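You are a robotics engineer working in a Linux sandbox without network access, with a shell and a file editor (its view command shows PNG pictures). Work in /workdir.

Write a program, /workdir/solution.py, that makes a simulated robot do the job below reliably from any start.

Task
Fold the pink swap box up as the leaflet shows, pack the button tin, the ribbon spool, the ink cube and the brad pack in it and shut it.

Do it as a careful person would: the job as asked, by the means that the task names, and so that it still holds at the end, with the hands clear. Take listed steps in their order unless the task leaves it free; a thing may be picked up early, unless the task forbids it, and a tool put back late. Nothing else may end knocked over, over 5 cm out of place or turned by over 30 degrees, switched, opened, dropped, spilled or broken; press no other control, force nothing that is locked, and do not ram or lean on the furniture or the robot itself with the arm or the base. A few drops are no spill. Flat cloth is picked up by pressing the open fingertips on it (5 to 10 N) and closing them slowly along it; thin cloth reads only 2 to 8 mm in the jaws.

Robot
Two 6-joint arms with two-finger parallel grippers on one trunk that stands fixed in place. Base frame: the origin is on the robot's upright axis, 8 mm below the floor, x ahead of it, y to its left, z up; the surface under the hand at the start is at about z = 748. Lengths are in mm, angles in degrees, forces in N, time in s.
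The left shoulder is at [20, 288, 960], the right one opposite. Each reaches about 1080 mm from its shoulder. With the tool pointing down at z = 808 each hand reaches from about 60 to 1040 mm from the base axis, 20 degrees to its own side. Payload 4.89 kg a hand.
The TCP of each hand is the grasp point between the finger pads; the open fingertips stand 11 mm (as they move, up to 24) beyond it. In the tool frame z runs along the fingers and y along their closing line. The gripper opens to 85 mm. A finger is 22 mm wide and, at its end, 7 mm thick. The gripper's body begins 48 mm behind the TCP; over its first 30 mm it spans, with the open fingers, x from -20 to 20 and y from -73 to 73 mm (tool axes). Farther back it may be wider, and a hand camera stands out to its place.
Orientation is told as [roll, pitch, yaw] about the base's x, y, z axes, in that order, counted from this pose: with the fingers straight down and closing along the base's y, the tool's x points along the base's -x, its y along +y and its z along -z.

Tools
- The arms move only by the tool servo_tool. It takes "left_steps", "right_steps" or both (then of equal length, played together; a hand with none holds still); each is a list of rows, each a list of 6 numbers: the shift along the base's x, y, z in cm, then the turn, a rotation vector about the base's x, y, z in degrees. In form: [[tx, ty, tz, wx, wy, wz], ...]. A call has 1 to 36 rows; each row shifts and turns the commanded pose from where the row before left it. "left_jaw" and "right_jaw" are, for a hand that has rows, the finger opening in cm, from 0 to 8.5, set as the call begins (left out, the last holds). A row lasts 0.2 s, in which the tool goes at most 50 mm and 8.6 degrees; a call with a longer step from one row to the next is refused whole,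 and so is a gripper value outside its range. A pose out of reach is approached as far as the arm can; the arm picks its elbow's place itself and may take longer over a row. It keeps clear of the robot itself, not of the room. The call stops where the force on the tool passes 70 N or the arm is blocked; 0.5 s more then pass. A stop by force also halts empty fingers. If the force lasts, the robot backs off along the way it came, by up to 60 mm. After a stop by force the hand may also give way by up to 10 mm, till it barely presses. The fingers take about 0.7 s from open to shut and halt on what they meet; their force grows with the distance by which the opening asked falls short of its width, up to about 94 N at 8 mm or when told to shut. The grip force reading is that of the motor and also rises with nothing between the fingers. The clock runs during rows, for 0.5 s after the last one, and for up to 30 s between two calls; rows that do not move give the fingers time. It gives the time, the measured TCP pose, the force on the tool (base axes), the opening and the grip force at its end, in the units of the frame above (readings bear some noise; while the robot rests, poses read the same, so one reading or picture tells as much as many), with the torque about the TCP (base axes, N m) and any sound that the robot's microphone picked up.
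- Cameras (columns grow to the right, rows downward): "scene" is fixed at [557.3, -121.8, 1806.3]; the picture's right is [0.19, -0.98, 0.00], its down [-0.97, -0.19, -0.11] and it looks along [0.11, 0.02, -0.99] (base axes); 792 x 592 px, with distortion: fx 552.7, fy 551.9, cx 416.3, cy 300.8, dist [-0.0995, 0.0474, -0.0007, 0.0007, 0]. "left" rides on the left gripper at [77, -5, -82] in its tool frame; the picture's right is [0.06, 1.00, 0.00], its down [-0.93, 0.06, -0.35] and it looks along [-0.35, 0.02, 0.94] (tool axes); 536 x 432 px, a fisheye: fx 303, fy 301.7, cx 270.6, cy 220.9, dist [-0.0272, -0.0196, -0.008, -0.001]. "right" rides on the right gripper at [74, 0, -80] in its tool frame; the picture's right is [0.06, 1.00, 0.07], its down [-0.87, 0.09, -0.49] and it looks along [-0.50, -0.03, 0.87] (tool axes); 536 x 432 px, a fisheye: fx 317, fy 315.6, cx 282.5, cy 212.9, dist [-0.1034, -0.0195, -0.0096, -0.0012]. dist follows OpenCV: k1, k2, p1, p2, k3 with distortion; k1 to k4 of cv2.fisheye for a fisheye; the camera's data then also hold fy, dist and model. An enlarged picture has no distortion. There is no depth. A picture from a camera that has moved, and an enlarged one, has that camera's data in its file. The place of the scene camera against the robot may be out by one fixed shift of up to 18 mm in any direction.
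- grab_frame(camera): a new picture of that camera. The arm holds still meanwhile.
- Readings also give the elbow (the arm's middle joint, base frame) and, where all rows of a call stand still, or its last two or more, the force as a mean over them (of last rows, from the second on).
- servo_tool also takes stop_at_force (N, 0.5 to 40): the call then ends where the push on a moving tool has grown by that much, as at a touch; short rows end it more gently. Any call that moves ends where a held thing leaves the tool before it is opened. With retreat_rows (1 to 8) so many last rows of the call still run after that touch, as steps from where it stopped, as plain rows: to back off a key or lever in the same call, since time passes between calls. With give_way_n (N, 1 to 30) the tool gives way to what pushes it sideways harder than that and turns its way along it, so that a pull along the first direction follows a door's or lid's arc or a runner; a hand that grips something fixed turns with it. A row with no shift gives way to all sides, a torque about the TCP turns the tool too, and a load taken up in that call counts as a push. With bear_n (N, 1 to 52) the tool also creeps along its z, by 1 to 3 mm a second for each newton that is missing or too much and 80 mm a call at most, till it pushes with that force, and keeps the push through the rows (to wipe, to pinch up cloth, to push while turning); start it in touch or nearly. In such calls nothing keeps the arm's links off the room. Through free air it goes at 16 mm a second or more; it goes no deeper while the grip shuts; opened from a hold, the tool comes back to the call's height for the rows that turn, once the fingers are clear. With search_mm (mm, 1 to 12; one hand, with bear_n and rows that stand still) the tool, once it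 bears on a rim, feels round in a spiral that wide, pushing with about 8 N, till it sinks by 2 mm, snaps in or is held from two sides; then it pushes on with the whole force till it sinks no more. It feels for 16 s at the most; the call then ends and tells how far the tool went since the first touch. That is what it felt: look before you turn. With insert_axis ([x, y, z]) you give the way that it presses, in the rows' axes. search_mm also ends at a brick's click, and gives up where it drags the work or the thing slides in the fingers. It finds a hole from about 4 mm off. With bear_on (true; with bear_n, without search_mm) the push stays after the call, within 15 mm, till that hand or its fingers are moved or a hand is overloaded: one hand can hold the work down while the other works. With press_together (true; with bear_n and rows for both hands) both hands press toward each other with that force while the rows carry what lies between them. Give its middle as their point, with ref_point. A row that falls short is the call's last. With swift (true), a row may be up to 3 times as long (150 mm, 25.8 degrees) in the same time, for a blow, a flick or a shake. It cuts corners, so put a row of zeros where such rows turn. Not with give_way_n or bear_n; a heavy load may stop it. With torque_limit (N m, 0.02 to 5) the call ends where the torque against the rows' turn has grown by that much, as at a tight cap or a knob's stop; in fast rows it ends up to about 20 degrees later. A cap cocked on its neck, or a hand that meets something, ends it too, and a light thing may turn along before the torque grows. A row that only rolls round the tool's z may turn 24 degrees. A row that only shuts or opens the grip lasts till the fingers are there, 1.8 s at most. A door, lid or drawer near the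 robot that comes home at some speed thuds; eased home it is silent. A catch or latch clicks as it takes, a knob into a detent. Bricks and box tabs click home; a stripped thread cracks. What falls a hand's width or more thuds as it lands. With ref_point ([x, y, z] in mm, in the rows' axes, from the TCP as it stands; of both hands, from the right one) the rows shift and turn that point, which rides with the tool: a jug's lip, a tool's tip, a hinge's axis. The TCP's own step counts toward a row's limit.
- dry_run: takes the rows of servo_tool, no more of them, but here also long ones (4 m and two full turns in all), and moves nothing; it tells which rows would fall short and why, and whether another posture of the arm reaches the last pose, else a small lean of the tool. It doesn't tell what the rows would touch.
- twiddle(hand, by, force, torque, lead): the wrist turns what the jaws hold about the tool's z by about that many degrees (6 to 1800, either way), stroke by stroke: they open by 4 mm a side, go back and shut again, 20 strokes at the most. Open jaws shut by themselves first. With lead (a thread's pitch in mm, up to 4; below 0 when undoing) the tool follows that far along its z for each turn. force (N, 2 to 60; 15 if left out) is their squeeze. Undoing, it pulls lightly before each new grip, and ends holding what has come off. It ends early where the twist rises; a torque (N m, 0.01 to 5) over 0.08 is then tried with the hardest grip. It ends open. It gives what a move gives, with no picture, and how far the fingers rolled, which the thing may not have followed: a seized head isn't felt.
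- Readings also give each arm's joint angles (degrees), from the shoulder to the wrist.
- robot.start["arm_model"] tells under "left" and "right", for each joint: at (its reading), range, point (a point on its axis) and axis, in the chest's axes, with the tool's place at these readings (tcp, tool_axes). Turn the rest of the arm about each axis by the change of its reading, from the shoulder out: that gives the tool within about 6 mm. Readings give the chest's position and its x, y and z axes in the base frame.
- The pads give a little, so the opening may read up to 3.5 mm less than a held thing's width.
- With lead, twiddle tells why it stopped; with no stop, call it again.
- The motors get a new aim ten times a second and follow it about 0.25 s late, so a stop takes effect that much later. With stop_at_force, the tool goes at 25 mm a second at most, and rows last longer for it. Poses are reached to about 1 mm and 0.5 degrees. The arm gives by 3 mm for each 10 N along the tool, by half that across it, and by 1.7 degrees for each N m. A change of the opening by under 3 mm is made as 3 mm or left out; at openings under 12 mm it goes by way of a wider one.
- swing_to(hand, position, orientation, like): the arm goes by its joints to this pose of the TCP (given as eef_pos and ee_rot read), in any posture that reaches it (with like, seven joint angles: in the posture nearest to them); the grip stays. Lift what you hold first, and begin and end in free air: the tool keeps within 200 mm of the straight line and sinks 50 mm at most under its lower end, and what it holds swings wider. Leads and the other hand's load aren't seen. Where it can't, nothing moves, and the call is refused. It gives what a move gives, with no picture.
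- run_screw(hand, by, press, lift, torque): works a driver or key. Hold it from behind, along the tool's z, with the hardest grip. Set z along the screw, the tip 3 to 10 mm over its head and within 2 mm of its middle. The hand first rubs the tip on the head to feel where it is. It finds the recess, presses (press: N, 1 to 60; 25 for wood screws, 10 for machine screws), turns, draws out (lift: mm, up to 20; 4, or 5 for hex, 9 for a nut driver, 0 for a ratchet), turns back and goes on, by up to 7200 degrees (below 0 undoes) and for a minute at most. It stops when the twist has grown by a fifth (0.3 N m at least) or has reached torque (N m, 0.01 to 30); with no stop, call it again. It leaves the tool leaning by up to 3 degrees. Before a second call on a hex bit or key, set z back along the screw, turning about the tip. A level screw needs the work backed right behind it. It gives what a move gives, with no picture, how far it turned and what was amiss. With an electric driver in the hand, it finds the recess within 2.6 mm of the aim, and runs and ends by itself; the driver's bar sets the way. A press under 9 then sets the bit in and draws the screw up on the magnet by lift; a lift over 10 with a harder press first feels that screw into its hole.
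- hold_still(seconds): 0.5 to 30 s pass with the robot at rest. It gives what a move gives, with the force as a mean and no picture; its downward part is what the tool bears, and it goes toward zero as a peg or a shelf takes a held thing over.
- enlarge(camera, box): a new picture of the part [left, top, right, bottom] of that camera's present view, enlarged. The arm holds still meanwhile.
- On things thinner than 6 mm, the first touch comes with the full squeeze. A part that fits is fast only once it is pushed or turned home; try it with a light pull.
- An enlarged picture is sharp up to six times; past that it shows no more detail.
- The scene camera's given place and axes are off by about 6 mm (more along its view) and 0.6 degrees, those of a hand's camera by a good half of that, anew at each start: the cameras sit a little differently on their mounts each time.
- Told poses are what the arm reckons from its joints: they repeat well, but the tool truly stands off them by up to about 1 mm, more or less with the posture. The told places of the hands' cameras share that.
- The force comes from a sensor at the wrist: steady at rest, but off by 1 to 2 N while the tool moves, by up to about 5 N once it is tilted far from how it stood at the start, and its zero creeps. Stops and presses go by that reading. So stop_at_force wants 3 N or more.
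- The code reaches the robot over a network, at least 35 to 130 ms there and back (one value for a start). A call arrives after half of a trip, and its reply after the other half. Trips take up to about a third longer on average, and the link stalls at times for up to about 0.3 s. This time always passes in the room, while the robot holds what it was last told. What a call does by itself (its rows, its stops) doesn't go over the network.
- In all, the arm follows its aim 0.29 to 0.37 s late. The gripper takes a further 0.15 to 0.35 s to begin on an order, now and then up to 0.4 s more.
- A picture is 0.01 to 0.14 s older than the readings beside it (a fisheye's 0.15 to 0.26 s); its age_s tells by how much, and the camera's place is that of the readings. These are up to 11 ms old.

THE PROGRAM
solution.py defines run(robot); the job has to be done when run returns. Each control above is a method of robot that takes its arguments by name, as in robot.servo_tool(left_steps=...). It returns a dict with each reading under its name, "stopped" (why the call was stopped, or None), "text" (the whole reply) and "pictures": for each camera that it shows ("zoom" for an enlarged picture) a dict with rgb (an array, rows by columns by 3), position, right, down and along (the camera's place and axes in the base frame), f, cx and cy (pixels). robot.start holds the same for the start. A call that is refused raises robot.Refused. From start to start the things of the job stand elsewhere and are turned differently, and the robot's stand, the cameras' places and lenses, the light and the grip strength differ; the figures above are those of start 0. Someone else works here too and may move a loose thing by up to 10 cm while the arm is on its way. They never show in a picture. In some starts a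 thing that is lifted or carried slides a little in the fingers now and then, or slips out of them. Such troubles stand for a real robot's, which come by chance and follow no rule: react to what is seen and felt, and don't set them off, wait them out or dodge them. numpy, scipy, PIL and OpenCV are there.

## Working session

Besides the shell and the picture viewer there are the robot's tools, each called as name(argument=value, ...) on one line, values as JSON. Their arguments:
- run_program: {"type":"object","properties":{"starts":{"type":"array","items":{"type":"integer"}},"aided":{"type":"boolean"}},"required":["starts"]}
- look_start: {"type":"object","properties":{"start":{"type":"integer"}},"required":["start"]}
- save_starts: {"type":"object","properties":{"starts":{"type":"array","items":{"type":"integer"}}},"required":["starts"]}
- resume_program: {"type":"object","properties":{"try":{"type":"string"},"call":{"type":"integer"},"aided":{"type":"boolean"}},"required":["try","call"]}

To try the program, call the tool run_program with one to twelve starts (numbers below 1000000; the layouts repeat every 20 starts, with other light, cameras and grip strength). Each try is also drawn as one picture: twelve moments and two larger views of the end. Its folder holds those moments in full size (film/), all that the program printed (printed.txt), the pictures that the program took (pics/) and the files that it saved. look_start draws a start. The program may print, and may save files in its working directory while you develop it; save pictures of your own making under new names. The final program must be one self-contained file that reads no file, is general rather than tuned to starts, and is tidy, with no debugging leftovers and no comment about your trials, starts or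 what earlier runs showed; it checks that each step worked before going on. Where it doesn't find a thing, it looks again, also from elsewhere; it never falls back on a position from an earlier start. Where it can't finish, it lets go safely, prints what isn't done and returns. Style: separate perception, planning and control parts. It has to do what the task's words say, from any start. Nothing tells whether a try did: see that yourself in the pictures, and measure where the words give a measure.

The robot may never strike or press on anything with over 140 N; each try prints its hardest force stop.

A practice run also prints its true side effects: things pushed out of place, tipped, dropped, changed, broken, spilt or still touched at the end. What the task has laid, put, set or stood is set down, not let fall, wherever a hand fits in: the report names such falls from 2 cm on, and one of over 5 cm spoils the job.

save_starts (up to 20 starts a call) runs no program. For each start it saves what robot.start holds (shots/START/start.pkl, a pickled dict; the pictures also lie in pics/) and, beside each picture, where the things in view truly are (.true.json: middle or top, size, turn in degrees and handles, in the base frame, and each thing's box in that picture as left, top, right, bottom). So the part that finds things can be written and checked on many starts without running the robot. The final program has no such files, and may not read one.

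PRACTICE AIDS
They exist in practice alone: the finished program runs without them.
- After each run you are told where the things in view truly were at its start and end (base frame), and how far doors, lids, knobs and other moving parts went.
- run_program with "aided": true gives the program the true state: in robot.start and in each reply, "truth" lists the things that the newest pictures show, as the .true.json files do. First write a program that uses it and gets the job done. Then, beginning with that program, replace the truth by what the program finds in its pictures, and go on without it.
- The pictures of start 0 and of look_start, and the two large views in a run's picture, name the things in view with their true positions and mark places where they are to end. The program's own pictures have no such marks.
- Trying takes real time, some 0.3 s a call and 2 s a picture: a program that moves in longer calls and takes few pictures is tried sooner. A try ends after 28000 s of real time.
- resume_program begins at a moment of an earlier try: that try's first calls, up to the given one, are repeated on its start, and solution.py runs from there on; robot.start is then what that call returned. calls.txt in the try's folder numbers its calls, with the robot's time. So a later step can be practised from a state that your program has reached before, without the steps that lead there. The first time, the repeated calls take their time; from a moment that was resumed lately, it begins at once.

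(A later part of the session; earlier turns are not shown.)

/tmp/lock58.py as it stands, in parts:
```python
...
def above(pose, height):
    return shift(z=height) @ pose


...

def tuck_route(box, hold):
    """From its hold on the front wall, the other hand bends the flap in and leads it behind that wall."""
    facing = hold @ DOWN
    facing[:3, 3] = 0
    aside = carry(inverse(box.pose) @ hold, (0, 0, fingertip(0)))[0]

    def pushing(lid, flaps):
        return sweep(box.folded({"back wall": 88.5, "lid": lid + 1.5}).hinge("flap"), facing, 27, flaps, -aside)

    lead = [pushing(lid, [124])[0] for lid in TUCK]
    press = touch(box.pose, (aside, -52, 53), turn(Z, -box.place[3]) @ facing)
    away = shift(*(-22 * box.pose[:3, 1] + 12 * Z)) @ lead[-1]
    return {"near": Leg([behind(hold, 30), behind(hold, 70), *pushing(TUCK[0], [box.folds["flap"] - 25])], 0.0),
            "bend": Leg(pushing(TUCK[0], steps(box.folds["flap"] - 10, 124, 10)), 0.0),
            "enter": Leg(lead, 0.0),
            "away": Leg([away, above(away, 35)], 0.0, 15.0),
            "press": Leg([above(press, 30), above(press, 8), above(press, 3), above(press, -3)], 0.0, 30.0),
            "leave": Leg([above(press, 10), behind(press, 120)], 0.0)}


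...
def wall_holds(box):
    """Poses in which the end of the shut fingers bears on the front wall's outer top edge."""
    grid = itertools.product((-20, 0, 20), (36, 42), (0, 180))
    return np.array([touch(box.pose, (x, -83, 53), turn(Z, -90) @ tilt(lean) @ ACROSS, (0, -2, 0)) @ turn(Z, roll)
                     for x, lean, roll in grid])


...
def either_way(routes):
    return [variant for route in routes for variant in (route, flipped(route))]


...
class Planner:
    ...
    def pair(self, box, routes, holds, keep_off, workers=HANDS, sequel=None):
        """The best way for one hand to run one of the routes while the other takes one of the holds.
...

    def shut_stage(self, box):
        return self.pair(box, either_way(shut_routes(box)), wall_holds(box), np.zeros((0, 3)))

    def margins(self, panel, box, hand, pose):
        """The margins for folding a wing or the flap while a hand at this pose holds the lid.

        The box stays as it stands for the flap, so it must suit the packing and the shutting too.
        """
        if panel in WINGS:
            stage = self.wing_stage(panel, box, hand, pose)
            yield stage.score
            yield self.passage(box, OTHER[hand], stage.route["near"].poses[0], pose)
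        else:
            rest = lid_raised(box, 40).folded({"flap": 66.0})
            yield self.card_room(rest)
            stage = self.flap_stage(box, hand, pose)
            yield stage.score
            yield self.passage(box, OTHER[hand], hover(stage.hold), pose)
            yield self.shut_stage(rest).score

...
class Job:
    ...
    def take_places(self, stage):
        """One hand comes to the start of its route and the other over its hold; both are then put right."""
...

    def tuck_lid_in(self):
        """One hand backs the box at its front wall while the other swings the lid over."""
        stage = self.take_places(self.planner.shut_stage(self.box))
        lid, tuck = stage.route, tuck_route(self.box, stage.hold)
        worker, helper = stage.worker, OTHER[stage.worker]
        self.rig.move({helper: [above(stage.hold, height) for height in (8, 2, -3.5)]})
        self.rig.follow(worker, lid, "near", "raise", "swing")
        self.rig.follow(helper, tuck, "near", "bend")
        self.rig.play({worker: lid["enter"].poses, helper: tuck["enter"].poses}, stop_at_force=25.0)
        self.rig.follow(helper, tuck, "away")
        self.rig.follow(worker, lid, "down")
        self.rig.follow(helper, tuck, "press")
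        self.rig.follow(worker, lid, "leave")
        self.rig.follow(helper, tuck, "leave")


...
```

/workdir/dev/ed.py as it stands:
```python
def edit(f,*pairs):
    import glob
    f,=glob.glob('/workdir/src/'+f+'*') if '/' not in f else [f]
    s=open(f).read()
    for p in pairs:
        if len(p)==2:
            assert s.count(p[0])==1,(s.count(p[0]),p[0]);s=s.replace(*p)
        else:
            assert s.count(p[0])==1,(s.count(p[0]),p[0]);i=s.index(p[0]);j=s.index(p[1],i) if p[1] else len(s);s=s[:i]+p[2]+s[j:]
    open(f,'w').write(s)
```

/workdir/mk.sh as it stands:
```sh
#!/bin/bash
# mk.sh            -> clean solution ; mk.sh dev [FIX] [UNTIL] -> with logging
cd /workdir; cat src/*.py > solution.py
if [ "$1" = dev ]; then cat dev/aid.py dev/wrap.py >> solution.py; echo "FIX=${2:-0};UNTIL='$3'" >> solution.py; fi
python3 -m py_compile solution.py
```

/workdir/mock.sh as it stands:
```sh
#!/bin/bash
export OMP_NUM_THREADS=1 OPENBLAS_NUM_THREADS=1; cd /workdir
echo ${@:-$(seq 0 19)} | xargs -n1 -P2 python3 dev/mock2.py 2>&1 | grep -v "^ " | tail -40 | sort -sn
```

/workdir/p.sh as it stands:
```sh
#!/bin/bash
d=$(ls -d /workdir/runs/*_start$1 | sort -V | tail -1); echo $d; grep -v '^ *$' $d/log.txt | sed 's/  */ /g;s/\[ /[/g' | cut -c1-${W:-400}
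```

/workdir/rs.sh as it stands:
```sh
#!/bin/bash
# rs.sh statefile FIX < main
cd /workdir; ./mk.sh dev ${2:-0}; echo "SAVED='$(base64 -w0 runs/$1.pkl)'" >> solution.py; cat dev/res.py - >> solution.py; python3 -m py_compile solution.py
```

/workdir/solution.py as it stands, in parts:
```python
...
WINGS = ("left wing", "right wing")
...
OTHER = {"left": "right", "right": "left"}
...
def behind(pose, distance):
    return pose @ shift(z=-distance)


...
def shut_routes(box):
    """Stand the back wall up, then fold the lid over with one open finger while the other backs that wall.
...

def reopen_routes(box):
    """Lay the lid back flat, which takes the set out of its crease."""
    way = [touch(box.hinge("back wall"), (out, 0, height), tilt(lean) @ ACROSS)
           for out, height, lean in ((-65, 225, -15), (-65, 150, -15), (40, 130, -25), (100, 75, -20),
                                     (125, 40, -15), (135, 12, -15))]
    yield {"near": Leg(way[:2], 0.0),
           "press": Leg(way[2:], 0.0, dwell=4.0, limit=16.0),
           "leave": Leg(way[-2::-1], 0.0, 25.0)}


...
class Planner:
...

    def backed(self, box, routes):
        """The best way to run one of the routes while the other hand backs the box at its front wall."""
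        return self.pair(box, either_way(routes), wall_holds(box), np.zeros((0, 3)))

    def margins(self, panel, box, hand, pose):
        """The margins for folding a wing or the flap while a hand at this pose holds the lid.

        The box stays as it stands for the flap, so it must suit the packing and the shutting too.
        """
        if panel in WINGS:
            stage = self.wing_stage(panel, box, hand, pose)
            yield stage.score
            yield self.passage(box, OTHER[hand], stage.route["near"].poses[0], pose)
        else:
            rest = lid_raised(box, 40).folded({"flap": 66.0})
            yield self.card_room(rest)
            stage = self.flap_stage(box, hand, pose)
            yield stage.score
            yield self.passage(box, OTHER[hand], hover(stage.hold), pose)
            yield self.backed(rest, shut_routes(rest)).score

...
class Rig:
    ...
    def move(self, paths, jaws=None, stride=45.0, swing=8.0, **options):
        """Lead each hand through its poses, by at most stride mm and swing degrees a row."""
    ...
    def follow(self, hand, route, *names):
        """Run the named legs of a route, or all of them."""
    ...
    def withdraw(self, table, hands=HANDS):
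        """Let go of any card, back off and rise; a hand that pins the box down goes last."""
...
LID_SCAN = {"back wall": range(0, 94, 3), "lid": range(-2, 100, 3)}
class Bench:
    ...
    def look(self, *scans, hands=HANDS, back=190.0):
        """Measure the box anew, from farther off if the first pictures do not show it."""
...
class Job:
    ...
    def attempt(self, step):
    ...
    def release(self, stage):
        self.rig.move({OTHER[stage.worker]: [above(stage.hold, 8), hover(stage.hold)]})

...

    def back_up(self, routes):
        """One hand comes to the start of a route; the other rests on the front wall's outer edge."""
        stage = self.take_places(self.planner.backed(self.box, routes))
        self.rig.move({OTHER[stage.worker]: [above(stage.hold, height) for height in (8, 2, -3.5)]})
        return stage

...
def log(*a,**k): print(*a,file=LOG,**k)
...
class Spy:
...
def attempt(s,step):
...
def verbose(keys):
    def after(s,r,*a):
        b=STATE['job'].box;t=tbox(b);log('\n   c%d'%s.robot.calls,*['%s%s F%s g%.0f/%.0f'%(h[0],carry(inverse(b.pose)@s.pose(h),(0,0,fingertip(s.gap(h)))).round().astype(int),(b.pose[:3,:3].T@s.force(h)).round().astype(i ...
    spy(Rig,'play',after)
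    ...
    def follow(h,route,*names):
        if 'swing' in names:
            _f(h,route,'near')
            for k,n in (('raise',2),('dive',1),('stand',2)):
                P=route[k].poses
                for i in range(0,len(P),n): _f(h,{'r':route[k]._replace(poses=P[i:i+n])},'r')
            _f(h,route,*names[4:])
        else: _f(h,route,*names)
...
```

```bash
cd /workdir && W=1500 ./p.sh 36 | sed 's/ [lr]:.*//'
```

```text
/workdir/runs/066_start36
 c1 l[-192 21 284] F[0 2 0] g85/0 r[26 -191 284] F[-1 1 0] g85/0 t0 bw=10 l=13 lbe=88 lw=96 
 L1 0.86 fw=90 wt=90 iw=90 bw=9 l=14 f=61 ls=90 rs=90 lfe=90 rfe=90 lbe=87 rbe=87 lw=97 rw=96
 c5 l[0 343 145] F[-1 1 0] g85/0 r[20 -140 151] F[-1 1 -1] g0/65 t0 l=13 f=60 lw=96 rw=97 gl 1.1 0.86
 c8 r[20 -82 52] F[-2 0 4] g0/66 t0 l=13 f=60 rw=97 
 c9 l[0 343 35] F[-1 1 0] g85/0 t0 l=13 f=60 lw=96 rw=97
 c10 l[0 308 58] F[-1 3 0] g85/0 t0 l=22 f=79 lw=96 rw=97
 c11 l[0 268 82] F[-2 5 3] g85/0 t0 l=32 f=80 lw=96 rw=97
 c12 l[0 213 93] F[0 3 3] g85/0 t0 bw=10 l=64 f=66 lw=96 rw=97
 c13 l[0 157 88] F[-1 1 -1] g0/65 t0 bw=30 l=49 f=64 lw=96 rw=97
 c14 l[0 158 29] F[-1 2 0] g0/65 t0 bw=30 l=44 lbe=88 lw=96 rw=97
 c15 l[0 133 36] F[-1 2 -1] g0/66 t0 bw=38 l=46 lbe=88 lw=96 rw=97
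 c16 l[0 120 48] F[-1 3 0] g0/66 t0 bw=50 l=43 lbe=88 lw=96 rw=97
 c17 l[0 104 55] F[0 3 0] g0/65 t0 bw=66 l=43 lbe=88 lw=96 rw=97
 c18 l[0 87 57] F[0 4 2] g0/66 t0 bw=84 l=43 lbe=89 lw=96 rw=97
 c19 l[0 78 61] F[-1 3 0] g28/0 t0 bw=89 l=46 f=64 lbe=90 lw=96 
 c20 l[0 69 68] F[-1 2 -1] g57/0 t0 bw=86 l=49 f=64 lbe=89 rw=97
 c21 l[0 60 72] F[-2 2 1] g85/1 t0 bw=84 l=52 f=64 lbe=89 rw=97
 c22 l[0 52 64] F[-1 2 1] g85/0 t0 bw=88 l=62 f=64 lbe=90 rw=97
 c23 r[20 -71 130] F[-2 1 -2] g0/66 t0 bw=88 l=62 f=64 lbe=90 lw=96 rw=97 
 c24 r[21 -56 98] F[-2 -3 1] g0/65 t0 bw=84 l=68 f=109 lbe=89 lw=96 rw=97
 c25 l[0 48 55] F[-1 7 -2] g85/3 r[21 -65 59] F[-2 -5 0] g0/65 t1 bw=86 l=81 f=117 lbe=89 lw=96 
 c26 r[21 -85 105] F[-2 2 -1] g0/65 t0 bw=86 l=80 f=92 lbe=89 lw=96 rw=96
 c27 l[0 43 47] F[-1 2 2] g85/1 t0 bw=89 l=90 f=90 lbe=90 lw=96 rw=96
 c28 r[21 -52 50] F[-2 2 0] g0/66 t0 bw=89 l=93 f=87 lbe=90 lw=96
 c29 l[0 133 176] F[-1 0 0] g85/0 t0 l=94 f=86 lw=96 rw=96
 c30 r[21 -122 150] F[-2 2 -2] g0/65 t0 bw=88 l=95 f=85 lbe=90 rw=96
 c32 l[-192 23 285] F[0 1 0] g85/0 r[26 -192 284] F[-1 1 -1] g85/0 t0 bw=88 l=95 f=85 lbe=90 lw=96 
 L2 0.86 bw=86 l=94 f=61(-24)
done True
```

```bash
cd /workdir && ./rs.sh 062_start36/state_335 <<'E'
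def main(job):
    job.bench.look()
    stage=job.back_up(shut_routes(job.box));lid=stage.route;w=stage.worker
    job.rig.follow(w, lid, *itertools.takewhile("enter".__ne__, lid))
    job.release(stage);job.rig.move({OTHER[w]:[behind(job.rig.aims[OTHER[w]],60)]})
    try: job.rig.follow(w,lid,'enter','down')
    except Blocked: pass
    job.rig.follow(w,lid,'leave')
    job.bench.settled.update((*WINGS, "flap"));job.bench.look(LID_SCAN)
    verbose('bw l f lw rw lbe');job.attempt(job.todo[0][1])
E
tail -2 solution.py
```

```text
    job.bench.settled.update((*WINGS, "flap"));job.bench.look(LID_SCAN)
    verbose('bw l f lw rw lbe');job.attempt(job.todo[0][1])
```

resume_program(try="062_start36", call=335, aided=true)

```text
start 36: the program ran to its end; ended at 709 s after 54 calls; force stops 0; side effects: none; picture: runs/067_start36/film.png
truly, at the start (base frame, mm): pink swap box middle [544.0, -21.0, 746.0], turned 28.0 degrees; button tin middle [603.0, -308.0, 760.0], turned 95.0 degrees; pink swap box inside top [544.0, -20.0, 747.0], turned 28.0 degrees; ribbon spool middle [573.0, -399.0, 760.0], turned 170.0 degrees; ink cube middle [519.0, -333.0, 759.0], turned 42.0 degrees; brad pack middle [638.0, -360.0, 758.0], turned -157.0 degrees; pink swap box back wall middle [493.0, 73.0, 746.0], turned to -0.0 degrees (shut 90.0, open 0.0); pink swap box right side middle [647.0, 34.0, 746.0], turned to -0.0 degrees (shut 90.0, open 0.0); pink swap box right back ear middle [596.0, 128.0, 746.0], turned to 0.0 degrees (shut 90.0, open 0.0); pink swap box front wall middle [595.0, -115.0, 746.0], turned to -0.0 degrees (shut 90.0, open 0.0); pink swap box left side middle [442.0, -77.0, 746.0], turned to 0.0 degrees (shut 90.0, open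 0.0); pink swap box right front ear middle [698.0, -60.0, 746.0], turned to -0.0 degrees (shut 90.0, open 0.0); pink swap box wall top middle [609.0, -140.0, 746.0], turned to -0.0 degrees (shut 90.0, open 0.0); pink swap box left back ear middle [391.0, 16.0, 746.0], turned to 0.0 degrees (shut 90.0, open 0.0); pink swap box lid middle [445.0, 162.0, 746.0], turned to -0.0 degrees (shut 90.0, open 0.0); pink swap box inner wall middle [622.0, -165.0, 746.0], turned to 0.0 degrees (shut 90.0, open 0.0)
truly, at the end (base frame, mm): pink swap box middle [612.0, -35.0, 746.0], turned -47.0 degrees; pink swap box wall top middle [554.0, -89.0, 796.0], turned to 91.5 degrees (shut 90.0, open 0.0); pink swap box left lid wing middle [557.0, 31.0, 773.0], turned to 94.9 degrees (shut 90.0, open 0.0); pink swap box left side middle [550.0, 32.0, 771.0], turned to 90.8 degrees (shut 90.0, open 0.0); pink swap box front wall middle [551.0, -91.0, 771.0], turned to 89.4 degrees (shut 90.0, open 0.0); pink swap box inner wall middle [557.0, -86.0, 771.0], turned to 87.6 degrees (shut 90.0, open 0.0); pink swap box lid flap middle [560.0, -83.0, 769.0], turned to 85.1 degrees (shut 90.0, open 0.0); pink swap box lid middle [617.0, -31.0, 793.0], turned to 94.6 degrees (shut 90.0, open 0.0); pink swap box back wall middle [672.0, 21.0, 771.0], turned to 87.6 degrees (shut 90.0, open 0.0); pink swap box right lid wing middle [673.0, -95.0, 773.0], turned to 95.8 degrees (shut 90.0, open 0.0); pink swap box right side middle [673.0, -102.0, 771.0], turned to 91.0 degrees (shut 90.0, open 0.0); supplies board middle [598.0, -341.0, 747.0], turned -145.0 degrees
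truly, parts that move: pink swap box back wall turns from 90 (shut) to 0 (open) degrees: -0 at the start, -0 to 90.5 on the way, 87.6 at the end; pink swap box right side turns from 90 (shut) to 0 (open) degrees: -0 at the start, -0 to 91 on the way, 91 at the end; pink swap box right back ear turns from 90 (shut) to 0 (open) degrees: 0 at the start, 0 to 90 on the way, 89.5 at the end; pink swap box front wall turns from 90 (shut) to 0 (open) degrees: -0 at the start, -0 to 89.7 on the way, 89.4 at the end; pink swap box left side turns from 90 (shut) to 0 (open) degrees: 0 at the start, 0 to 90.8 on the way, 90.8 at the end; pink swap box right front ear turns from 90 (shut) to 0 (open) degrees: -0 at the start, -0 to -0 on the way, -0 at the end; pink swap box wall top turns from 90 (shut) to 0 (open) degrees: -0 at the start, -0 to 91.7 on the way, 91.5 at the end; pink swap box left back ear turns from 90 (shut) to 0 (open) degrees: 0 at the start, 0 to 90 on the way, 89.5 at the end
```

```bash
cd /workdir && W=1500 ./p.sh 36 | sed 's/ [lr]:.*//'
```

```text
/workdir/runs/067_start36
 L1 0.86 fw=90 wt=90 iw=90 bw=9 l=14 f=61 ls=90 rs=90 lfe=90 rfe=90 lbe=87 rbe=87 lw=97 rw=95
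 gl 0.7 0.84
 L2 0.76 bw=52 l=41 f=61(+9)
# shut t=662 c25 
 c26 l[-193 24 284] F[0 1 0] g85/0 r[25 -193 284] F[-1 2 0] g85/0 t0 l=44 f=52 lbe=88 lw=96 rw=97 
 L3 0.78 l=43 f=61(+9)
 c30 l[0 151 226] F[0 1 0] g85/0 r[19 -140 150] F[-2 1 0] g0/64 t0 bw=50 l=44 f=52 lw=96 rw=97 gl 0.9 0.77
 c33 r[20 -82 52] F[-2 0 4] g0/65 t0 l=44 f=52 lw=96 rw=97 
 c34 l[0 150 116] F[-1 1 0] g85/0 t0 bw=50 l=45 f=52 lw=96 rw=97 
 c35 l[0 208 97] F[0 1 0] g85/0 t0 bw=50 l=45 f=52 lw=96 rw=97
 c36 l[0 157 28] F[0 1 0] g0/65 t0 bw=50 l=45 lbe=88 lw=96 rw=97
 c37 l[0 86 57] F[-1 3 0] g0/66 t0 bw=84 l=47 f=52 lbe=89 lw=96 rw=97 
 c38 l[0 77 61] F[0 2 0] g28/0 t0 bw=86 l=52 f=52 lbe=89 lw=96 rw=97 
 c39 l[0 69 67] F[-1 3 0] g57/0 t0 bw=84 l=55 f=52 lbe=89 lw=96 rw=97 
 c40 l[0 61 72] F[-2 3 0] g85/1 t0 bw=82 l=55 f=52 lbe=89 lw=96 rw=97 
 c41 l[0 53 66] F[-1 6 6] g86/4 t0 bw=85 l=64 f=45 lbe=89 lw=96 rw=97
 c42 r[20 -72 131] F[-2 2 -1] g0/66 t0 bw=86 l=66 f=51 lbe=89 lw=96 rw=97 
 c43 r[21 -57 98] F[-1 -6 2] g0/65 t0 bw=84 l=69 f=111 lbe=89 lw=96 rw=97
 c44 l[0 48 54] F[-1 9 -2] g85/3 r[21 -66 59] F[-1 -6 1] g0/65 t0 bw=86 l=82 f=116 lbe=89 lw=95 rw=96 
 c45 r[20 -86 106] F[-2 2 -1] g0/65 t0 bw=86 l=81 f=92 lbe=89 lw=95 rw=96
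 c46 l[1 42 46] F[1 2 3] g85/0 t0 bw=90 l=90 f=90 lbe=90 lw=95 rw=96
 c47 r[20 -52 50] F[-2 2 0] g0/66 t0 bw=89 l=93 f=87 lbe=90 lw=95 rw=96
 c48 l[1 132 175] F[-1 0 0] g85/0 t0 bw=88 l=95 f=85 lw=95 rw=96
 c49 r[20 -124 150] F[-2 2 -2] g0/65 t0 bw=88 l=95 f=85 lbe=90 rw=96
 c51 l[-191 23 284] F[0 0 0] g85/0 r[24 -193 285] F[-1 1 -1] g85/0 t0 bw=88 l=95 f=85 lbe=90 lw=95 rw=96 
 L4 0.86 bw=86 l=94 f=61(-24)
```

```bash
cd /workdir && ./rs.sh 062_start36/state_335 <<'E'
def main(job):
    job.bench.settled.update((*WINGS, "flap"));job.rig.withdraw(job.bench.table);job.bench.look(LID_SCAN)
    job.reopen=lambda:log('skip reopen')
    verbose('bw l f lw rw lbe');log(job.todo[0][1](0))
E
tail -2 solution.py; tail -3 runs/063_start36/calls.txt | cut -c1-200
```

```text
    job.reopen=lambda:log('skip reopen')
    verbose('bw l f lw rw lbe');log(job.todo[0][1](0))
464 813.4 s enlarge
465 813.5 s enlarge
466 813.6 s enlarge
```

resume_program(try="063_start36", call=365, aided=true)

```text
start 36: the program ran to its end; ended at 718 s after 33 calls; force stops 0; side effects: none; picture: runs/068_start36/film.png
truly, at the start (base frame, mm): pink swap box middle [544.0, -21.0, 746.0], turned 28.0 degrees; button tin middle [603.0, -308.0, 760.0], turned 95.0 degrees; pink swap box inside top [544.0, -20.0, 747.0], turned 28.0 degrees; ribbon spool middle [573.0, -399.0, 760.0], turned 170.0 degrees; ink cube middle [519.0, -333.0, 759.0], turned 42.0 degrees; brad pack middle [638.0, -360.0, 758.0], turned -157.0 degrees; pink swap box back wall middle [493.0, 73.0, 746.0], turned to -0.0 degrees (shut 90.0, open 0.0); pink swap box right side middle [647.0, 34.0, 746.0], turned to -0.0 degrees (shut 90.0, open 0.0); pink swap box right back ear middle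 [596.0, 128.0, 746.0], turned to 0.0 degrees (shut 90.0, open 0.0); pink swap box front wall middle [595.0, -115.0, 746.0], turned to -0.0 degrees (shut 90.0, open 0.0); pink swap box left side middle [442.0, -77.0, 746.0], turned to 0.0 degrees (shut 90.0, open 0.0); pink swap box right front ear middle [698.0, -60.0, 746.0], turned to -0.0 degrees (shut 90.0, open 0.0); pink swap box wall top middle [609.0, -140.0, 746.0], turned to -0.0 degrees (shut 90.0, open 0.0); pink swap box left back ear middle [391.0, 16.0, 746.0], turned to 0.0 degrees (shut 90.0, open 0.0); pink swap box lid middle [445.0, 162.0, 746.0], turned to -0.0 degrees (shut 90.0, open 0.0); pink swap box inner wall middle [622.0, -165.0, 746.0], turned to 0.0 degrees (shut 90.0, open 0.0)
truly, at the end (base frame, mm): pink swap box middle [604.0, -43.0, 746.0], turned -47.0 degrees; pink swap box wall top middle [547.0, -97.0, 796.0], turned to 91.5 degrees (shut 90.0, open 0.0); pink swap box left side middle [542.0, 23.0, 771.0], turned to 91.5 degrees (shut 90.0, open 0.0); pink swap box left lid wing middle [551.0, 21.0, 774.0], turned to 101.6 degrees (shut 90.0, open 0.0); pink swap box front wall middle [544.0, -99.0, 771.0], turned to 89.4 degrees (shut 90.0, open 0.0); pink swap box inner wall middle [549.0, -94.0, 771.0], turned to 87.7 degrees (shut 90.0, open 0.0); pink swap box lid flap middle [553.0, -91.0, 769.0], turned to 85.1 degrees (shut 90.0, open 0.0); pink swap box lid middle [609.0, -39.0, 793.0], turned to 94.7 degrees (shut 90.0, open 0.0); pink swap box back wall middle [665.0, 13.0, 771.0], turned to 87.7 degrees (shut 90.0, open 0.0); pink swap box right lid wing middle [664.0, -101.0, 774.0], turned to 101.7 degrees (shut 90.0, open 0.0); pink swap box right side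 middle [666.0, -110.0, 771.0], turned to 91.5 degrees (shut 90.0, open 0.0); supplies board middle [598.0, -341.0, 747.0], turned -145.0 degrees
truly, parts that move: pink swap box back wall turns from 90 (shut) to 0 (open) degrees: -0 at the start, -0 to 87.7 on the way, 87.7 at the end; pink swap box right side turns from 90 (shut) to 0 (open) degrees: -0 at the start, -0 to 91.7 on the way, 91.5 at the end; pink swap box right back ear turns from 90 (shut) to 0 (open) degrees: 0 at the start, 0 to 140.3 on the way, 89.5 at the end; pink swap box front wall turns from 90 (shut) to 0 (open) degrees: -0 at the start, -0 to 90.5 on the way, 89.4 at the end; pink swap box left side turns from 90 (shut) to 0 (open) degrees: 0 at the start, 0 to 91.7 on the way, 91.5 at the end; pink swap box right front ear turns from 90 (shut) to 0 (open) degrees: -0 at the start, -0 to -0 on the way, -0 at the end; pink swap box wall top turns from 90 (shut) to 0 (open) degrees: -0 at the start, -0 to 91.7 on the way, 91.5 at the end; pink swap box left back ear turns from 90 (shut) to 0 (open) degrees: 0 at the start, 0 to 140.6 on the way, 89.5 at the end
```

```bash
cd /workdir && W=1500 ./p.sh 36 | sed 's/ [lr]:.*//'
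```

```text
/workdir/runs/068_start36
 L1 moved [-8. -9. 1.] 0.78 fw=90 wt=90 iw=90 bw=40 l=54 f=61 ls=90 rs=90 lfe=90 rfe=90 lbe=87(-4) rbe=87 lw=97(-6) rw=96(-7)
 c5 l[-192 26 284] F[0 1 1] g85/0 r[23 -192 284] F[-1 2 0] g85/0 t0 l=55 f=59 lbe=91 lw=103 rw=103 
 L2 0.81 lbe=87(-4) lw=97(-6) rw=96(-7)
skip reopen
 c9 l[0 152 220] F[-1 0 0] g85/0 r[20 -140 150] F[-2 2 -1] g0/66 t0 bw=41 l=55 f=59 lw=103 rw=103 gl 0.6 0.76
 c12 r[20 -81 52] F[-2 0 3] g0/65 t0 l=54 f=59 lw=103 rw=103 
 c13 l[0 151 109] F[0 1 0] g85/0 t0 bw=40 l=59 f=59 lw=103 rw=103 
 c14 l[0 212 93] F[-1 1 0] g85/0 t0 bw=40 l=55 f=59 lw=103 rw=103
 c15 l[0 158 28] F[-1 1 0] g0/64 t0 bw=40 l=55 lbe=91 lw=103 rw=103
 c16 l[0 86 57] F[0 3 1] g0/71 t0 bw=81 l=59 f=59 lbe=91 lw=102 rw=103 
 c17 l[0 77 61] F[-2 3 -1] g28/1 t0 bw=86 l=60 f=59 lbe=89 lw=102 rw=103 
 c18 l[0 69 68] F[-1 3 -1] g57/1 t0 bw=84 l=59 f=59 lbe=90 lw=102 rw=103 
 c19 l[0 61 72] F[-1 4 1] g85/2 t0 bw=82 l=58 f=59 lbe=91 lw=102 rw=102 
 c20 l[0 52 64] F[0 5 2] g86/2 t0 bw=87 l=64 f=59 lbe=91 lw=102 rw=102
 c21 r[21 -71 131] F[-2 1 -1] g0/66 t0 bw=84 l=67 f=59 lbe=89 lw=102 rw=102 
 c22 r[21 -56 98] F[-1 -5 2] g0/66 t0 bw=84 l=69 f=111 lbe=89 lw=102 rw=102
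 c23 l[0 48 55] F[-1 8 -2] g85/2 r[21 -65 60] F[-1 -7 2] g0/65 t1 bw=86 l=81 f=117 lbe=90 lw=102 rw=102 
 c24 r[20 -86 106] F[-1 2 -2] g0/65 t0 bw=86 l=81 f=92 lbe=90 lw=102 rw=102
 c25 l[0 42 46] F[0 1 1] g85/0 t0 bw=88 l=92 f=87 lbe=90 lw=102 rw=102
 c26 r[21 -52 51] F[-2 2 0] g0/65 t0 bw=88 l=94 f=85 lbe=90 lw=102 rw=102
 c27 l[1 132 176] F[-1 0 0] g85/0 t0 bw=88 l=95 f=85 lw=102 rw=102
 c28 r[21 -123 150] F[-2 2 -1] g0/66 t0 bw=88 l=95 f=85 lbe=90 rw=102
 c30 l[-191 26 284] F[0 1 0] g85/0 r[24 -193 285] F[-1 1 -1] g85/0 t0 bw=88 l=95 f=85 lbe=90 lw=102 rw=102 
 L3 0.86 bw=86 l=95 f=61(-24) lw=97(-5) rw=96(-6)
True
```

```bash
cd /workdir && python3 - <<'E'
exec(open('dev/ed.py').read())
edit('30',('def reopen_routes(box):','def tuck_route',''))
edit('40',('    def backed(self, box, routes):','    def margins','''    def shut_stage(self, box):
        return self.pair(box, either_way(shut_routes(box)), wall_holds(box), np.zeros((0, 3)))

'''),('self.backed(rest, shut_routes(rest)).score','self.shut_stage(rest).score'))
edit('60',('    def back_up(self, routes):','        self.rig.follow(helper, tuck, "near", "bend")','''    def tuck_lid_in(self):
        """One hand brings the lid over; the other first backs the box, then leads the flap in."""
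        stage = self.take_places(self.planner.shut_stage(self.box))
        lid, tuck = stage.route, tuck_route(self.box, stage.hold)
        worker, helper = stage.worker, OTHER[stage.worker]
        self.rig.move({helper: [above(stage.hold, height) for height in (8, 2, -3.5)]})
        self.rig.follow(worker, lid, *itertools.takewhile(lambda name: name != "enter", lid))
'''))
E
grep -n "backed\|reopen" src/* dev/*.py | head; cp /tmp/lock58.py solution.py; tail -12 solution.py | cut -c1-250; (./mock.sh > /tmp/mock.txt 2>&1 &)
```

```text
dev/t_shut.py:12:    print(f,box.place.round(),box.folds['back wall'].round(),box.folds['lid'].round(),'score',round(P.backed(box,shut_routes(box)).score),'reopen',round(P.backed(box,reopen_routes(box)).score))
    except Exception:
        import traceback;log(traceback.format_exc()[-700:])
def main(job):
    verbose('fw wt iw ls rs lfe rfe');R=job.rig;_p=R.press;k=[0]
    def press(h,p,f):
        l=inverse(job.box.pose)@p;log('\n PRESS wrist',(-l[:3,2]*100).round(),'y',(l[:3,1]*100).round(),end='')
        try: _p(h,p,f)
        finally:
            k[0]+=1;log(tbox(job.box).place-job.box.place,end='')
            if k[0]>1: snap(R.robot,h,'p%d'%k[0]);snap(R.robot,OTHER[h],'q%d'%k[0])
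    R.press=press
    job.todo[0][1](0)
```

resume_program(try="062_start58", call=170, aided=true)

```text
start 58: the program ran to its end; ended at 361 s after 29 calls; force stops 0; side effects: none; picture: runs/069_start58/film.png
truly, at the start (base frame, mm): pink swap box middle [780.0, 248.0, 733.0], turned 151.0 degrees; button tin middle [872.0, -94.0, 748.0], turned -65.0 degrees; pink swap box inside top [779.0, 246.0, 735.0], turned 151.0 degrees; ribbon spool middle [911.0, -198.0, 748.0], turned 164.0 degrees; ink cube middle [844.0, -146.0, 748.0], turned -33.0 degrees; brad pack middle [969.0, -108.0, 747.0], turned -52.0 degrees; pink swap box right side middle [677.0, 304.0, 733.0], turned to 0.0 degrees (shut 90.0, open 0.0); pink swap box right front ear middle [729.0, 398.0, 733.0], turned to -0.0 degrees (shut 90.0, open 0.0); pink swap box front wall middle [831.0, 341.0, 733.0], turned to -0.0 degrees (shut 90.0, open 0.0); pink swap box wall top middle [845.0, 366.0, 733.0], turned to -0.0 degrees (shut 90.0, open 0.0); pink swap box inner wall middle [858.0, 391.0, 733.0], turned to -0.0 degrees (shut 90.0, open 0.0); pink swap box right back ear middle [626.0, 210.0, 733.0], turned to 0.0 degrees (shut 90.0, open 0.0); pink swap box back wall middle [728.0, 154.0, 733.0], turned to -0.0 degrees (shut 90.0, open 0.0); pink swap box left side middle [882.0, 191.0, 733.0], turned to 0.0 degrees (shut 90.0, open 0.0); pink swap box left front ear middle [933.0, 286.0, 733.0], turned to -0.0 degrees (shut 90.0, open 0.0); pink swap box lid flap middle [633.0, -20.0, 733.0], turned to 0.0 degrees (shut 90.0, open 0.0)
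truly, at the end (base frame, mm): pink swap box middle [703.0, 100.0, 734.0], turned 152.0 degrees; button tin middle [872.0, -94.0, 748.0], turned -65.0 degrees; pink swap box inside top [702.0, 99.0, 735.0], turned 152.0 degrees; ribbon spool middle [911.0, -198.0, 748.0], turned 164.0 degrees; ink cube middle [844.0, -146.0, 748.0], turned -33.0 degrees; brad pack middle [969.0, -108.0, 747.0], turned -52.0 degrees; pink swap box wall top middle [740.0, 169.0, 784.0], turned to 74.8 degrees (shut 90.0, open 0.0); pink swap box left side middle [783.0, 57.0, 759.0], turned to 90.8 degrees (shut 90.0, open 0.0); pink swap box inner wall middle [739.0, 166.0, 761.0], turned to 104.1 degrees (shut 90.0, open 0.0); pink swap box right front ear middle [686.0, 198.0, 758.0], turned to 89.6 degrees (shut 90.0, open 0.0); pink swap box front wall middle [742.0, 172.0, 759.0], turned to 89.7 degrees (shut 90.0, open 0.0); pink swap box left front ear middle [795.0, 140.0, 758.0], turned to 89.6 degrees (shut 90.0, open 0.0); pink swap box right side middle [623.0, 143.0, 759.0], turned to 91.4 degrees (shut 90.0, open 0.0); pink swap box left back ear middle [721.0, 0.0, 758.0], turned to 86.8 degrees (shut 90.0, open 0.0); pink swap box right back ear middle [610.0, 60.0, 758.0], turned to 88.0 degrees (shut 90.0, open 0.0); pink swap box back wall middle [653.0, 6.0, 734.0], turned to 0.2 degrees (shut 90.0, open 0.0)
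truly, parts that move: pink swap box right side turns from 90 (shut) to 0 (open) degrees: 0 at the start, 0 to 158.4 on the way, 91.4 at the end; pink swap box right front ear turns from 90 (shut) to 0 (open) degrees: -0 at the start, -70.5 to 152.1 on the way, 89.6 at the end; pink swap box front wall turns from 90 (shut) to 0 (open) degrees: -0 at the start, -0 to 90.5 on the way, 89.7 at the end; pink swap box wall top turns from 90 (shut) to 0 (open) degrees: -0 at the start, -0 to 98.7 on the way, 74.8 at the end; pink swap box inner wall turns from 90 (shut) to 0 (open) degrees: -0 at the start, -0 to 116 on the way, 104.1 at the end; pink swap box right back ear turns from 90 (shut) to 0 (open) degrees: 0 at the start, -70.4 to 151.3 on the way, 88 at the end; pink swap box back wall turns from 90 (shut) to 0 (open) degrees: -0 at the start, -0.7 to 0.2 on the way, 0.2 at the end; pink swap box left side turns from 90 (shut) to 0 (open) degrees: 0 at the start, 0 to 158.3 on the way, 90.8 at the end
```

```bash
cd /workdir && W=1500 ./p.sh 58 | sed 's/ \[[-0-9 ]*\] t.*//'
```

```text
/workdir/runs/069_start58
 c1 l[30 -185 126] F[0 0 0] g52/0 r[-43 79 104] F[-1 1 1] g0/25 t0 fw=50 wt=38 iw=4 ls=92 rfe=90 gl 0.6 0.92
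 PRESS wrist [-44. 44. 79.] y [-71. -71. 0.]
 c4 r[-1 35 10] F[2 2 19] g0/21 t0 fw=49 wt=38 iw=4 ls=92 rs=92 lfe=90 rfe=90 press r 20N[0.2 0.4 0.6 0.1]
 c5 l[30 -184 69] F[0 1 0] g52/0 t0 fw=49 wt=38 iw=4 ls=92 rs=92 lfe=90 rfe=90 
 c6 l[30 -66 31] F[0 0 5] g54/1 t0 fw=90 wt=87 iw=27 ls=92 rs=92 lfe=90 rfe=90 
 c7 l[30 -66 27] F[1 -1 5] g35/1 t0 fw=90 wt=98 iw=31 ls=92 rs=92 lfe=90 rfe=90 l:near+roll+turn
 c8 r[-1 35 10] F[-2 -1 5] g0/21 t0 fw=90 wt=98 iw=31 ls=92 rs=92 lfe=90 rfe=90 
 STOP@9 stopped in row 3 (left hand): the held thing left the tool; the commanded pose is now the measured one []
 c10 l[30 -72 24] F[0 2 5] g31/1 r[-1 35 10] F[-1 -2 6] g0/22 t0 fw=90 wt=99 iw=49 ls=92 rs=92 lfe=90 rfe=90 
 c10 l[30 -72 24] F[0 2 5] g31/1 t0 fw=90 wt=99 iw=49 ls=92 rs=92 lfe=90 rfe=90 
 c11 l[30 -78 26] F[-2 2 8] g9/30 t0 fw=90 wt=64 iw=116 ls=91 rs=91 lfe=90 rfe=90 l:clasp+rock
 c12 r[-61 -76 81] F[0 0 1] g0/25 t0 fw=90 wt=64 iw=116 ls=91 rs=91 lfe=90 rfe=90 
 c13 l[30 -80 26] F[0 0 6] g9/31 t0 fw=90 wt=64 iw=116 ls=91 rs=91 lfe=90 rfe=90 l:squeeze
 PRESS wrist [-44. 44. 79.] y [-71. -71. 0.]
 c14 r[-63 -76 55] F[0 5 15] g0/25 t0 fw=90 wt=66 iw=114 ls=91 rs=91 lfe=90 rfe=90 
 c15 r[-63 -75 53] F[2 8 23] g0/25 t0 fw=90 wt=66 iw=114 ls=91 rs=91 lfe=90 rfe=90 
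 c16 r[-64 -75 52] F[2 9 28] g0/25 t0 fw=90 wt=68 iw=112 ls=91 rs=91 lfe=90 rfe=90 press r 28N[3.2 1.2 0.6 0.9]
 c19 l[29 -83 25] F[-1 -1 1] g10/9 t0 fw=90 wt=70 iw=110 ls=91 rs=91 lfe=90 rfe=90 l:ease
 c20 r[-62 -76 70] F[-1 1 1] g0/25 t0 fw=90 wt=72 iw=107 ls=91 rs=91 lfe=90 rfe=90 
 c21 l[29 -83 25] F[0 0 1] g9/31 t0 fw=90 wt=73 iw=107 ls=91 rs=91 lfe=90 rfe=90 l:squeeze
 PRESS wrist [-44. 44. 79.] y [-71. -71. 0.]
 c22 r[-63 -76 50] F[0 3 9] g0/25 t0 fw=90 wt=73 iw=107 ls=91 rs=91 lfe=90 rfe=90 
 c23 r[-63 -74 36] F[-1 5 1] g0/25 t0 fw=90 wt=74 iw=106 ls=91 rs=91 lfe=90 rfe=90 
 c24 r[-63 -75 29] F[-1 5 6] g0/25 t0 fw=90 wt=74 iw=106 ls=91 rs=91 lfe=90 rfe=90 press r 6N[8.2 3.8 0.6 3. ]
 c27 r[-106 -33 121] F[0 0 0] g0/25 t0 fw=90 wt=74 iw=106 ls=91 rs=91 lfe=90 rfe=90 
 c28 l[30 -62 35] F[0 0 1] g85/0 t0 fw=90 wt=75 iw=104 ls=91 rs=91 lfe=90 rfe=90 
 c29 l[30 -62 147] F[0 0 0] g85/0 t0 fw=90 wt=75 iw=104 ls=91 rs=91 lfe=90 rfe=90 l:open+leave
 File "solution.py", line 2360, in main
 job.todo[0][1](0)
 ~~~~~~~~~~~~~~^^^
 File "solution.py", line 2017, in lock_front
 self.seat_tabs(stage)
 ~~~~~~~~~~~~~~^^^^^^^
 File "solution.py", line 2041, in seat_tabs
 self.rig.press(helper, press, force)
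 ~~~~~~~~~~~~~~^^^^^^^^^^^^^^^^^^^^^^
 File "solution.py", line 2355, in press
 try: _p(h,p,f)
 ~~^^^^^^^
 File "solution.py", line 2291, in g
 try: r=f(s,*a,**k)
 ~^^^^^^^^^^
 File "solution.py", line 1641, in press
 raise Blocked("the holding hand did not meet the card where it was seen")
<run_path>.Blocked: the holding hand did not meet the card where it was seen
```

```bash
cd /workdir && for d in runs/06[12]_*; do echo $d; awk '/^# lock_front/{p=1} /^# raise_back/{p=0} p' $d/log.txt | tr -d '\n' | sed 's/ [lr][sfb]e\?=[0-9]*//g; s/  */ /g; s/stopped in row[^[]*//g' | cut -c1-1500; echo; done; ls runs/069_start58; python3 - <<'E'
import cv2,numpy as np,glob
fs=[glob.glob('/workdir/runs/069_start58/**/%s.jpg'%n,recursive=True)[0] for n in ('p2','q2','p3','q3')]
I=[cv2.imread(f) for f in fs];cv2.imwrite('/workdir/dev/m.png',np.vstack([np.hstack(I[:2]),np.hstack(I[2:])]))
E
```

```text
runs/061_start26
# lock_front t=314 c167 gl 0.7 0.65 press r 20N l:near+roll+turn [1 1 6] t0 fw=90 wt=98 iw=35 l:clasp+rock [-2 -3 10] t0 fw=90 wt=70 iw=108 l:squeeze [ 0 -1 12] t0 fw=90 wt=71 iw=109 press r 31N l:ease [0 0 1] t0 fw=90 wt=92 iw=88 : click, click l:open+leave [0 1 0] t0 fw=89 wt=92 iw=88 L17 0.90 fw=89 wt=102(+11) iw=86(-7)

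runs/061_start28
# lock_front t=298 c169 gl 1.0 0.86 press r 23N l:near+roll+turn [1 1 6] t0 fw=90 wt=98 iw=32 l:clasp+rock [0 7 6] t0 fw=90 wt=63 iw=117 l:squeeze [-1 2 8] t1 fw=90 wt=64 iw=116 press r 38N l:ease [ 0 -1 0] t0 fw=90 wt=93 iw=87 : click, click l:open+leave [0 0 0] t0 fw=89 wt=92 iw=87 L17 0.96 fw=88 wt=96(+4) iw=92(+5)(-5)(-4)

runs/061_start57
# lock_front t=320 c173 gl 1.0 0.91 press l 18N r:near+roll+turn [0 1 7] t0 fw=90 wt=98 iw=38 r:clasp+rock [ 1 6 12] t0 fw=90 wt=69 iw=111 r:squeeze [ 0 3 12] t1 fw=90 wt=69 iw=111 press l 32N r:ease [-1 1 0] t0 fw=90 wt=90 iw=90 : click, click r:open+leave [0 0 0] t0 fw=89 wt=88 iw=92 L17 0.93 fw=88 wt=97(+9) iw=92(-6)(-7)

runs/061_start58
# lock_front t=305 c166 gl 0.9 0.87 press r 19N l:near+roll+turn [-1 -2 3] t0 fw=90 wt=98 iw=32 STOP@175 [] l:clasp+rock [ 0 -1 5] t0 fw=90 wt=73 iw=107 l:squeeze [1 0 5] t0 fw=90 wt=74 iw=107 press r 28N l:ease [-1 -1 0] t0 fw=90 wt=95 iw=86 : click, click l:open+leave [0 0 0] t0 fw=90 wt=93 iw=86 L17 0.90 fw=88 wt=72(-21) iw=21(-12)

runs/062_start26
# lock_front t=322 c168 gl 0.8 0.69 press r 19N STOP@175 [] l:near+roll+turn [ 0 -1 8] t0 fw=90 wt=98 iw=39 STOP@178 [] l:clasp+rock [1 7 8] t0 fw=90 wt=58 iw=121 l:squeeze [0 2 8] t0 fw=90 wt=59 iw=120 press r 36N l:ease [-1 0 1] t0 fw=90 wt=94 iw=86 : click, click l:open+leave [0 1 0] t0 fw=90 wt=93 iw=87 L17 0.88 fw=89 wt=101(+9) iw=87(-7)(+4)

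runs/062_start29
# lock_front t=302 c169 gl 0.8 0.90 press r 20N l:near+roll+turn [0 0 4] t0 fw=90 wt=97 iw=36 l:clasp+rock [0 4 7] t0 fw=90 wt=59 iw=120 l:squeeze [-2 0 7] t0 fw=90 wt=60 iw=120 press r 32N l:ease [-1 0 0] t0 fw=90 wt=94 iw=86 : click, click l:open+leave [0 0 0] t0 fw=89 wt=92 iw=87 L21 0.95 fw=86 wt=89(-4) iw=99(+13)(-4)

runs/062_start36
# lock_front t=304 c154 gl 0.9 0.85 press l 22N r:near+roll+turn [0 0 6] t0 fw=90 wt=99 iw=36 r:clasp+rock [-2 1 14] t0 fw=90 wt=68 iw=112 r:squeeze [2 1 3] t0 fw=90 wt=68 iw=112 press l 31N r:ease [ 0 0 -1] t1 fw=90 wt=93 iw=87 : click, click r:open+leave [0 0 0] t0 fw=89 wt=92 iw=87 L20 0.93 fw=89 wt=61(-31) iw=90(-12)

runs/062_start39
# lock_front t=290 c155 gl 0.9 0.87 press r 19N l:near+roll+turn [-1 3 3] t0 fw=90 wt=98 iw=33 l:clasp+rock [-1 3 6] t0 fw=90 wt=66 iw=114 l:squeeze [0 0 7] t0 fw=90 wt=67 iw=113 press r 31N l:ease [ 0 1 -1] t0 fw=90 wt=91 iw=90 : click, click l:open+leave [-1 0 0] t0 fw=89 wt=89 iw=90 L16 0.91 fw=90 wt=98(+9) iw=90(-6)(-4)

runs/062_start45
# lock_front t=320 c167 gl 0.7 0.92 press l 22N r:near+roll+turn [1 3 3] t0 fw=88 wt=97 iw=36 r:clasp+rock [0 7 6] t0 fw=90 wt=61 iw=119 r:squeeze [-1 1 8] t0 fw=90 wt=61 iw=119 press l 34N r:ease [ 1 -1 1] t0 fw=90 wt=91 iw=90 : click, click r:open+leave [0 0 0] t0 fw=89 wt=90 iw=90 L17 0.93 fw=89 wt=93 iw=96(+7)(-9)(-7)

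runs/062_start58
# lock_front t=317 c170 gl 0.8 0.92 press r 19N l:near+roll+turn [-1 -1 4] t0 fw=90 wt=98 iw=31 STOP@179 [] l:clasp+rock [2 2 7] t0 fw=90 wt=63 iw=117 l:squeeze [1 0 7] t0 fw=90 wt=64 iw=116 press r 28N l:ease [ 0 -1 2] t0 fw=90 wt=72 iw=108 l:squeeze [0 0 0] t0 fw=90 wt=74 iw=106 press r 6N l:open+leave [0 0 0] t0 fw=90 wt=76 iw=103 BLOCKED the holding hand did not meet the card where it was seen L17 moved [6. 3. 2.] 0.90 fw=89 wt=69(-7) iw=25(-12)# lock_front 1 t=371 c203 gl 0.4 0.95 press r 21N l:near+roll+turn [-2 -3 1] t0 fw=90 wt=76 iw=103 l:clasp+rock [0 3 6] t0 fw=90 wt=63 iw=116 l:squeeze [1 1 6] t0 fw=90 wt=64 iw=116 press r 29N l:ease [-1 -2 1] t0 fw=90 wt=78 iw=102 l:squeeze [-1 1 1] t0 fw=90 wt=78 iw=102 press r 1N l:open+leave [0 0 1] t0 fw=90 wt=81 iw=98 : click, click BLOCKED the holding hand did not meet the card where it was seen L18 moved [ 8. -0. 1.] 0.89 wt=71(-10) iw=22(-12)# lock_front 2 t=423 c235 gl 0.5 0.93 press r 20N l:near+roll+turn [ 1 -2 -1] t0 fw=90 wt=81 iw=98 l:clasp+rock [-2 4 4] t0 fw=90 wt=68 iw=112 l:squeeze [0 1 7] t0 fw=90 wt=69 iw=111 press r 27N l:ease [-1 -2 1] t0 fw=90 wt=81 iw=100 : click, click l:open+leave [-1 0 0] t0 fw=90 wt=80 iw=99 L19 moved [5. 0. 1.] 0.87 wt=71(-9)(-12)

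calls.txt
film
film.png
log.txt
p2.jpg
p3.jpg
pics
printed.txt
q2.jpg
q3.jpg
solution.py
```

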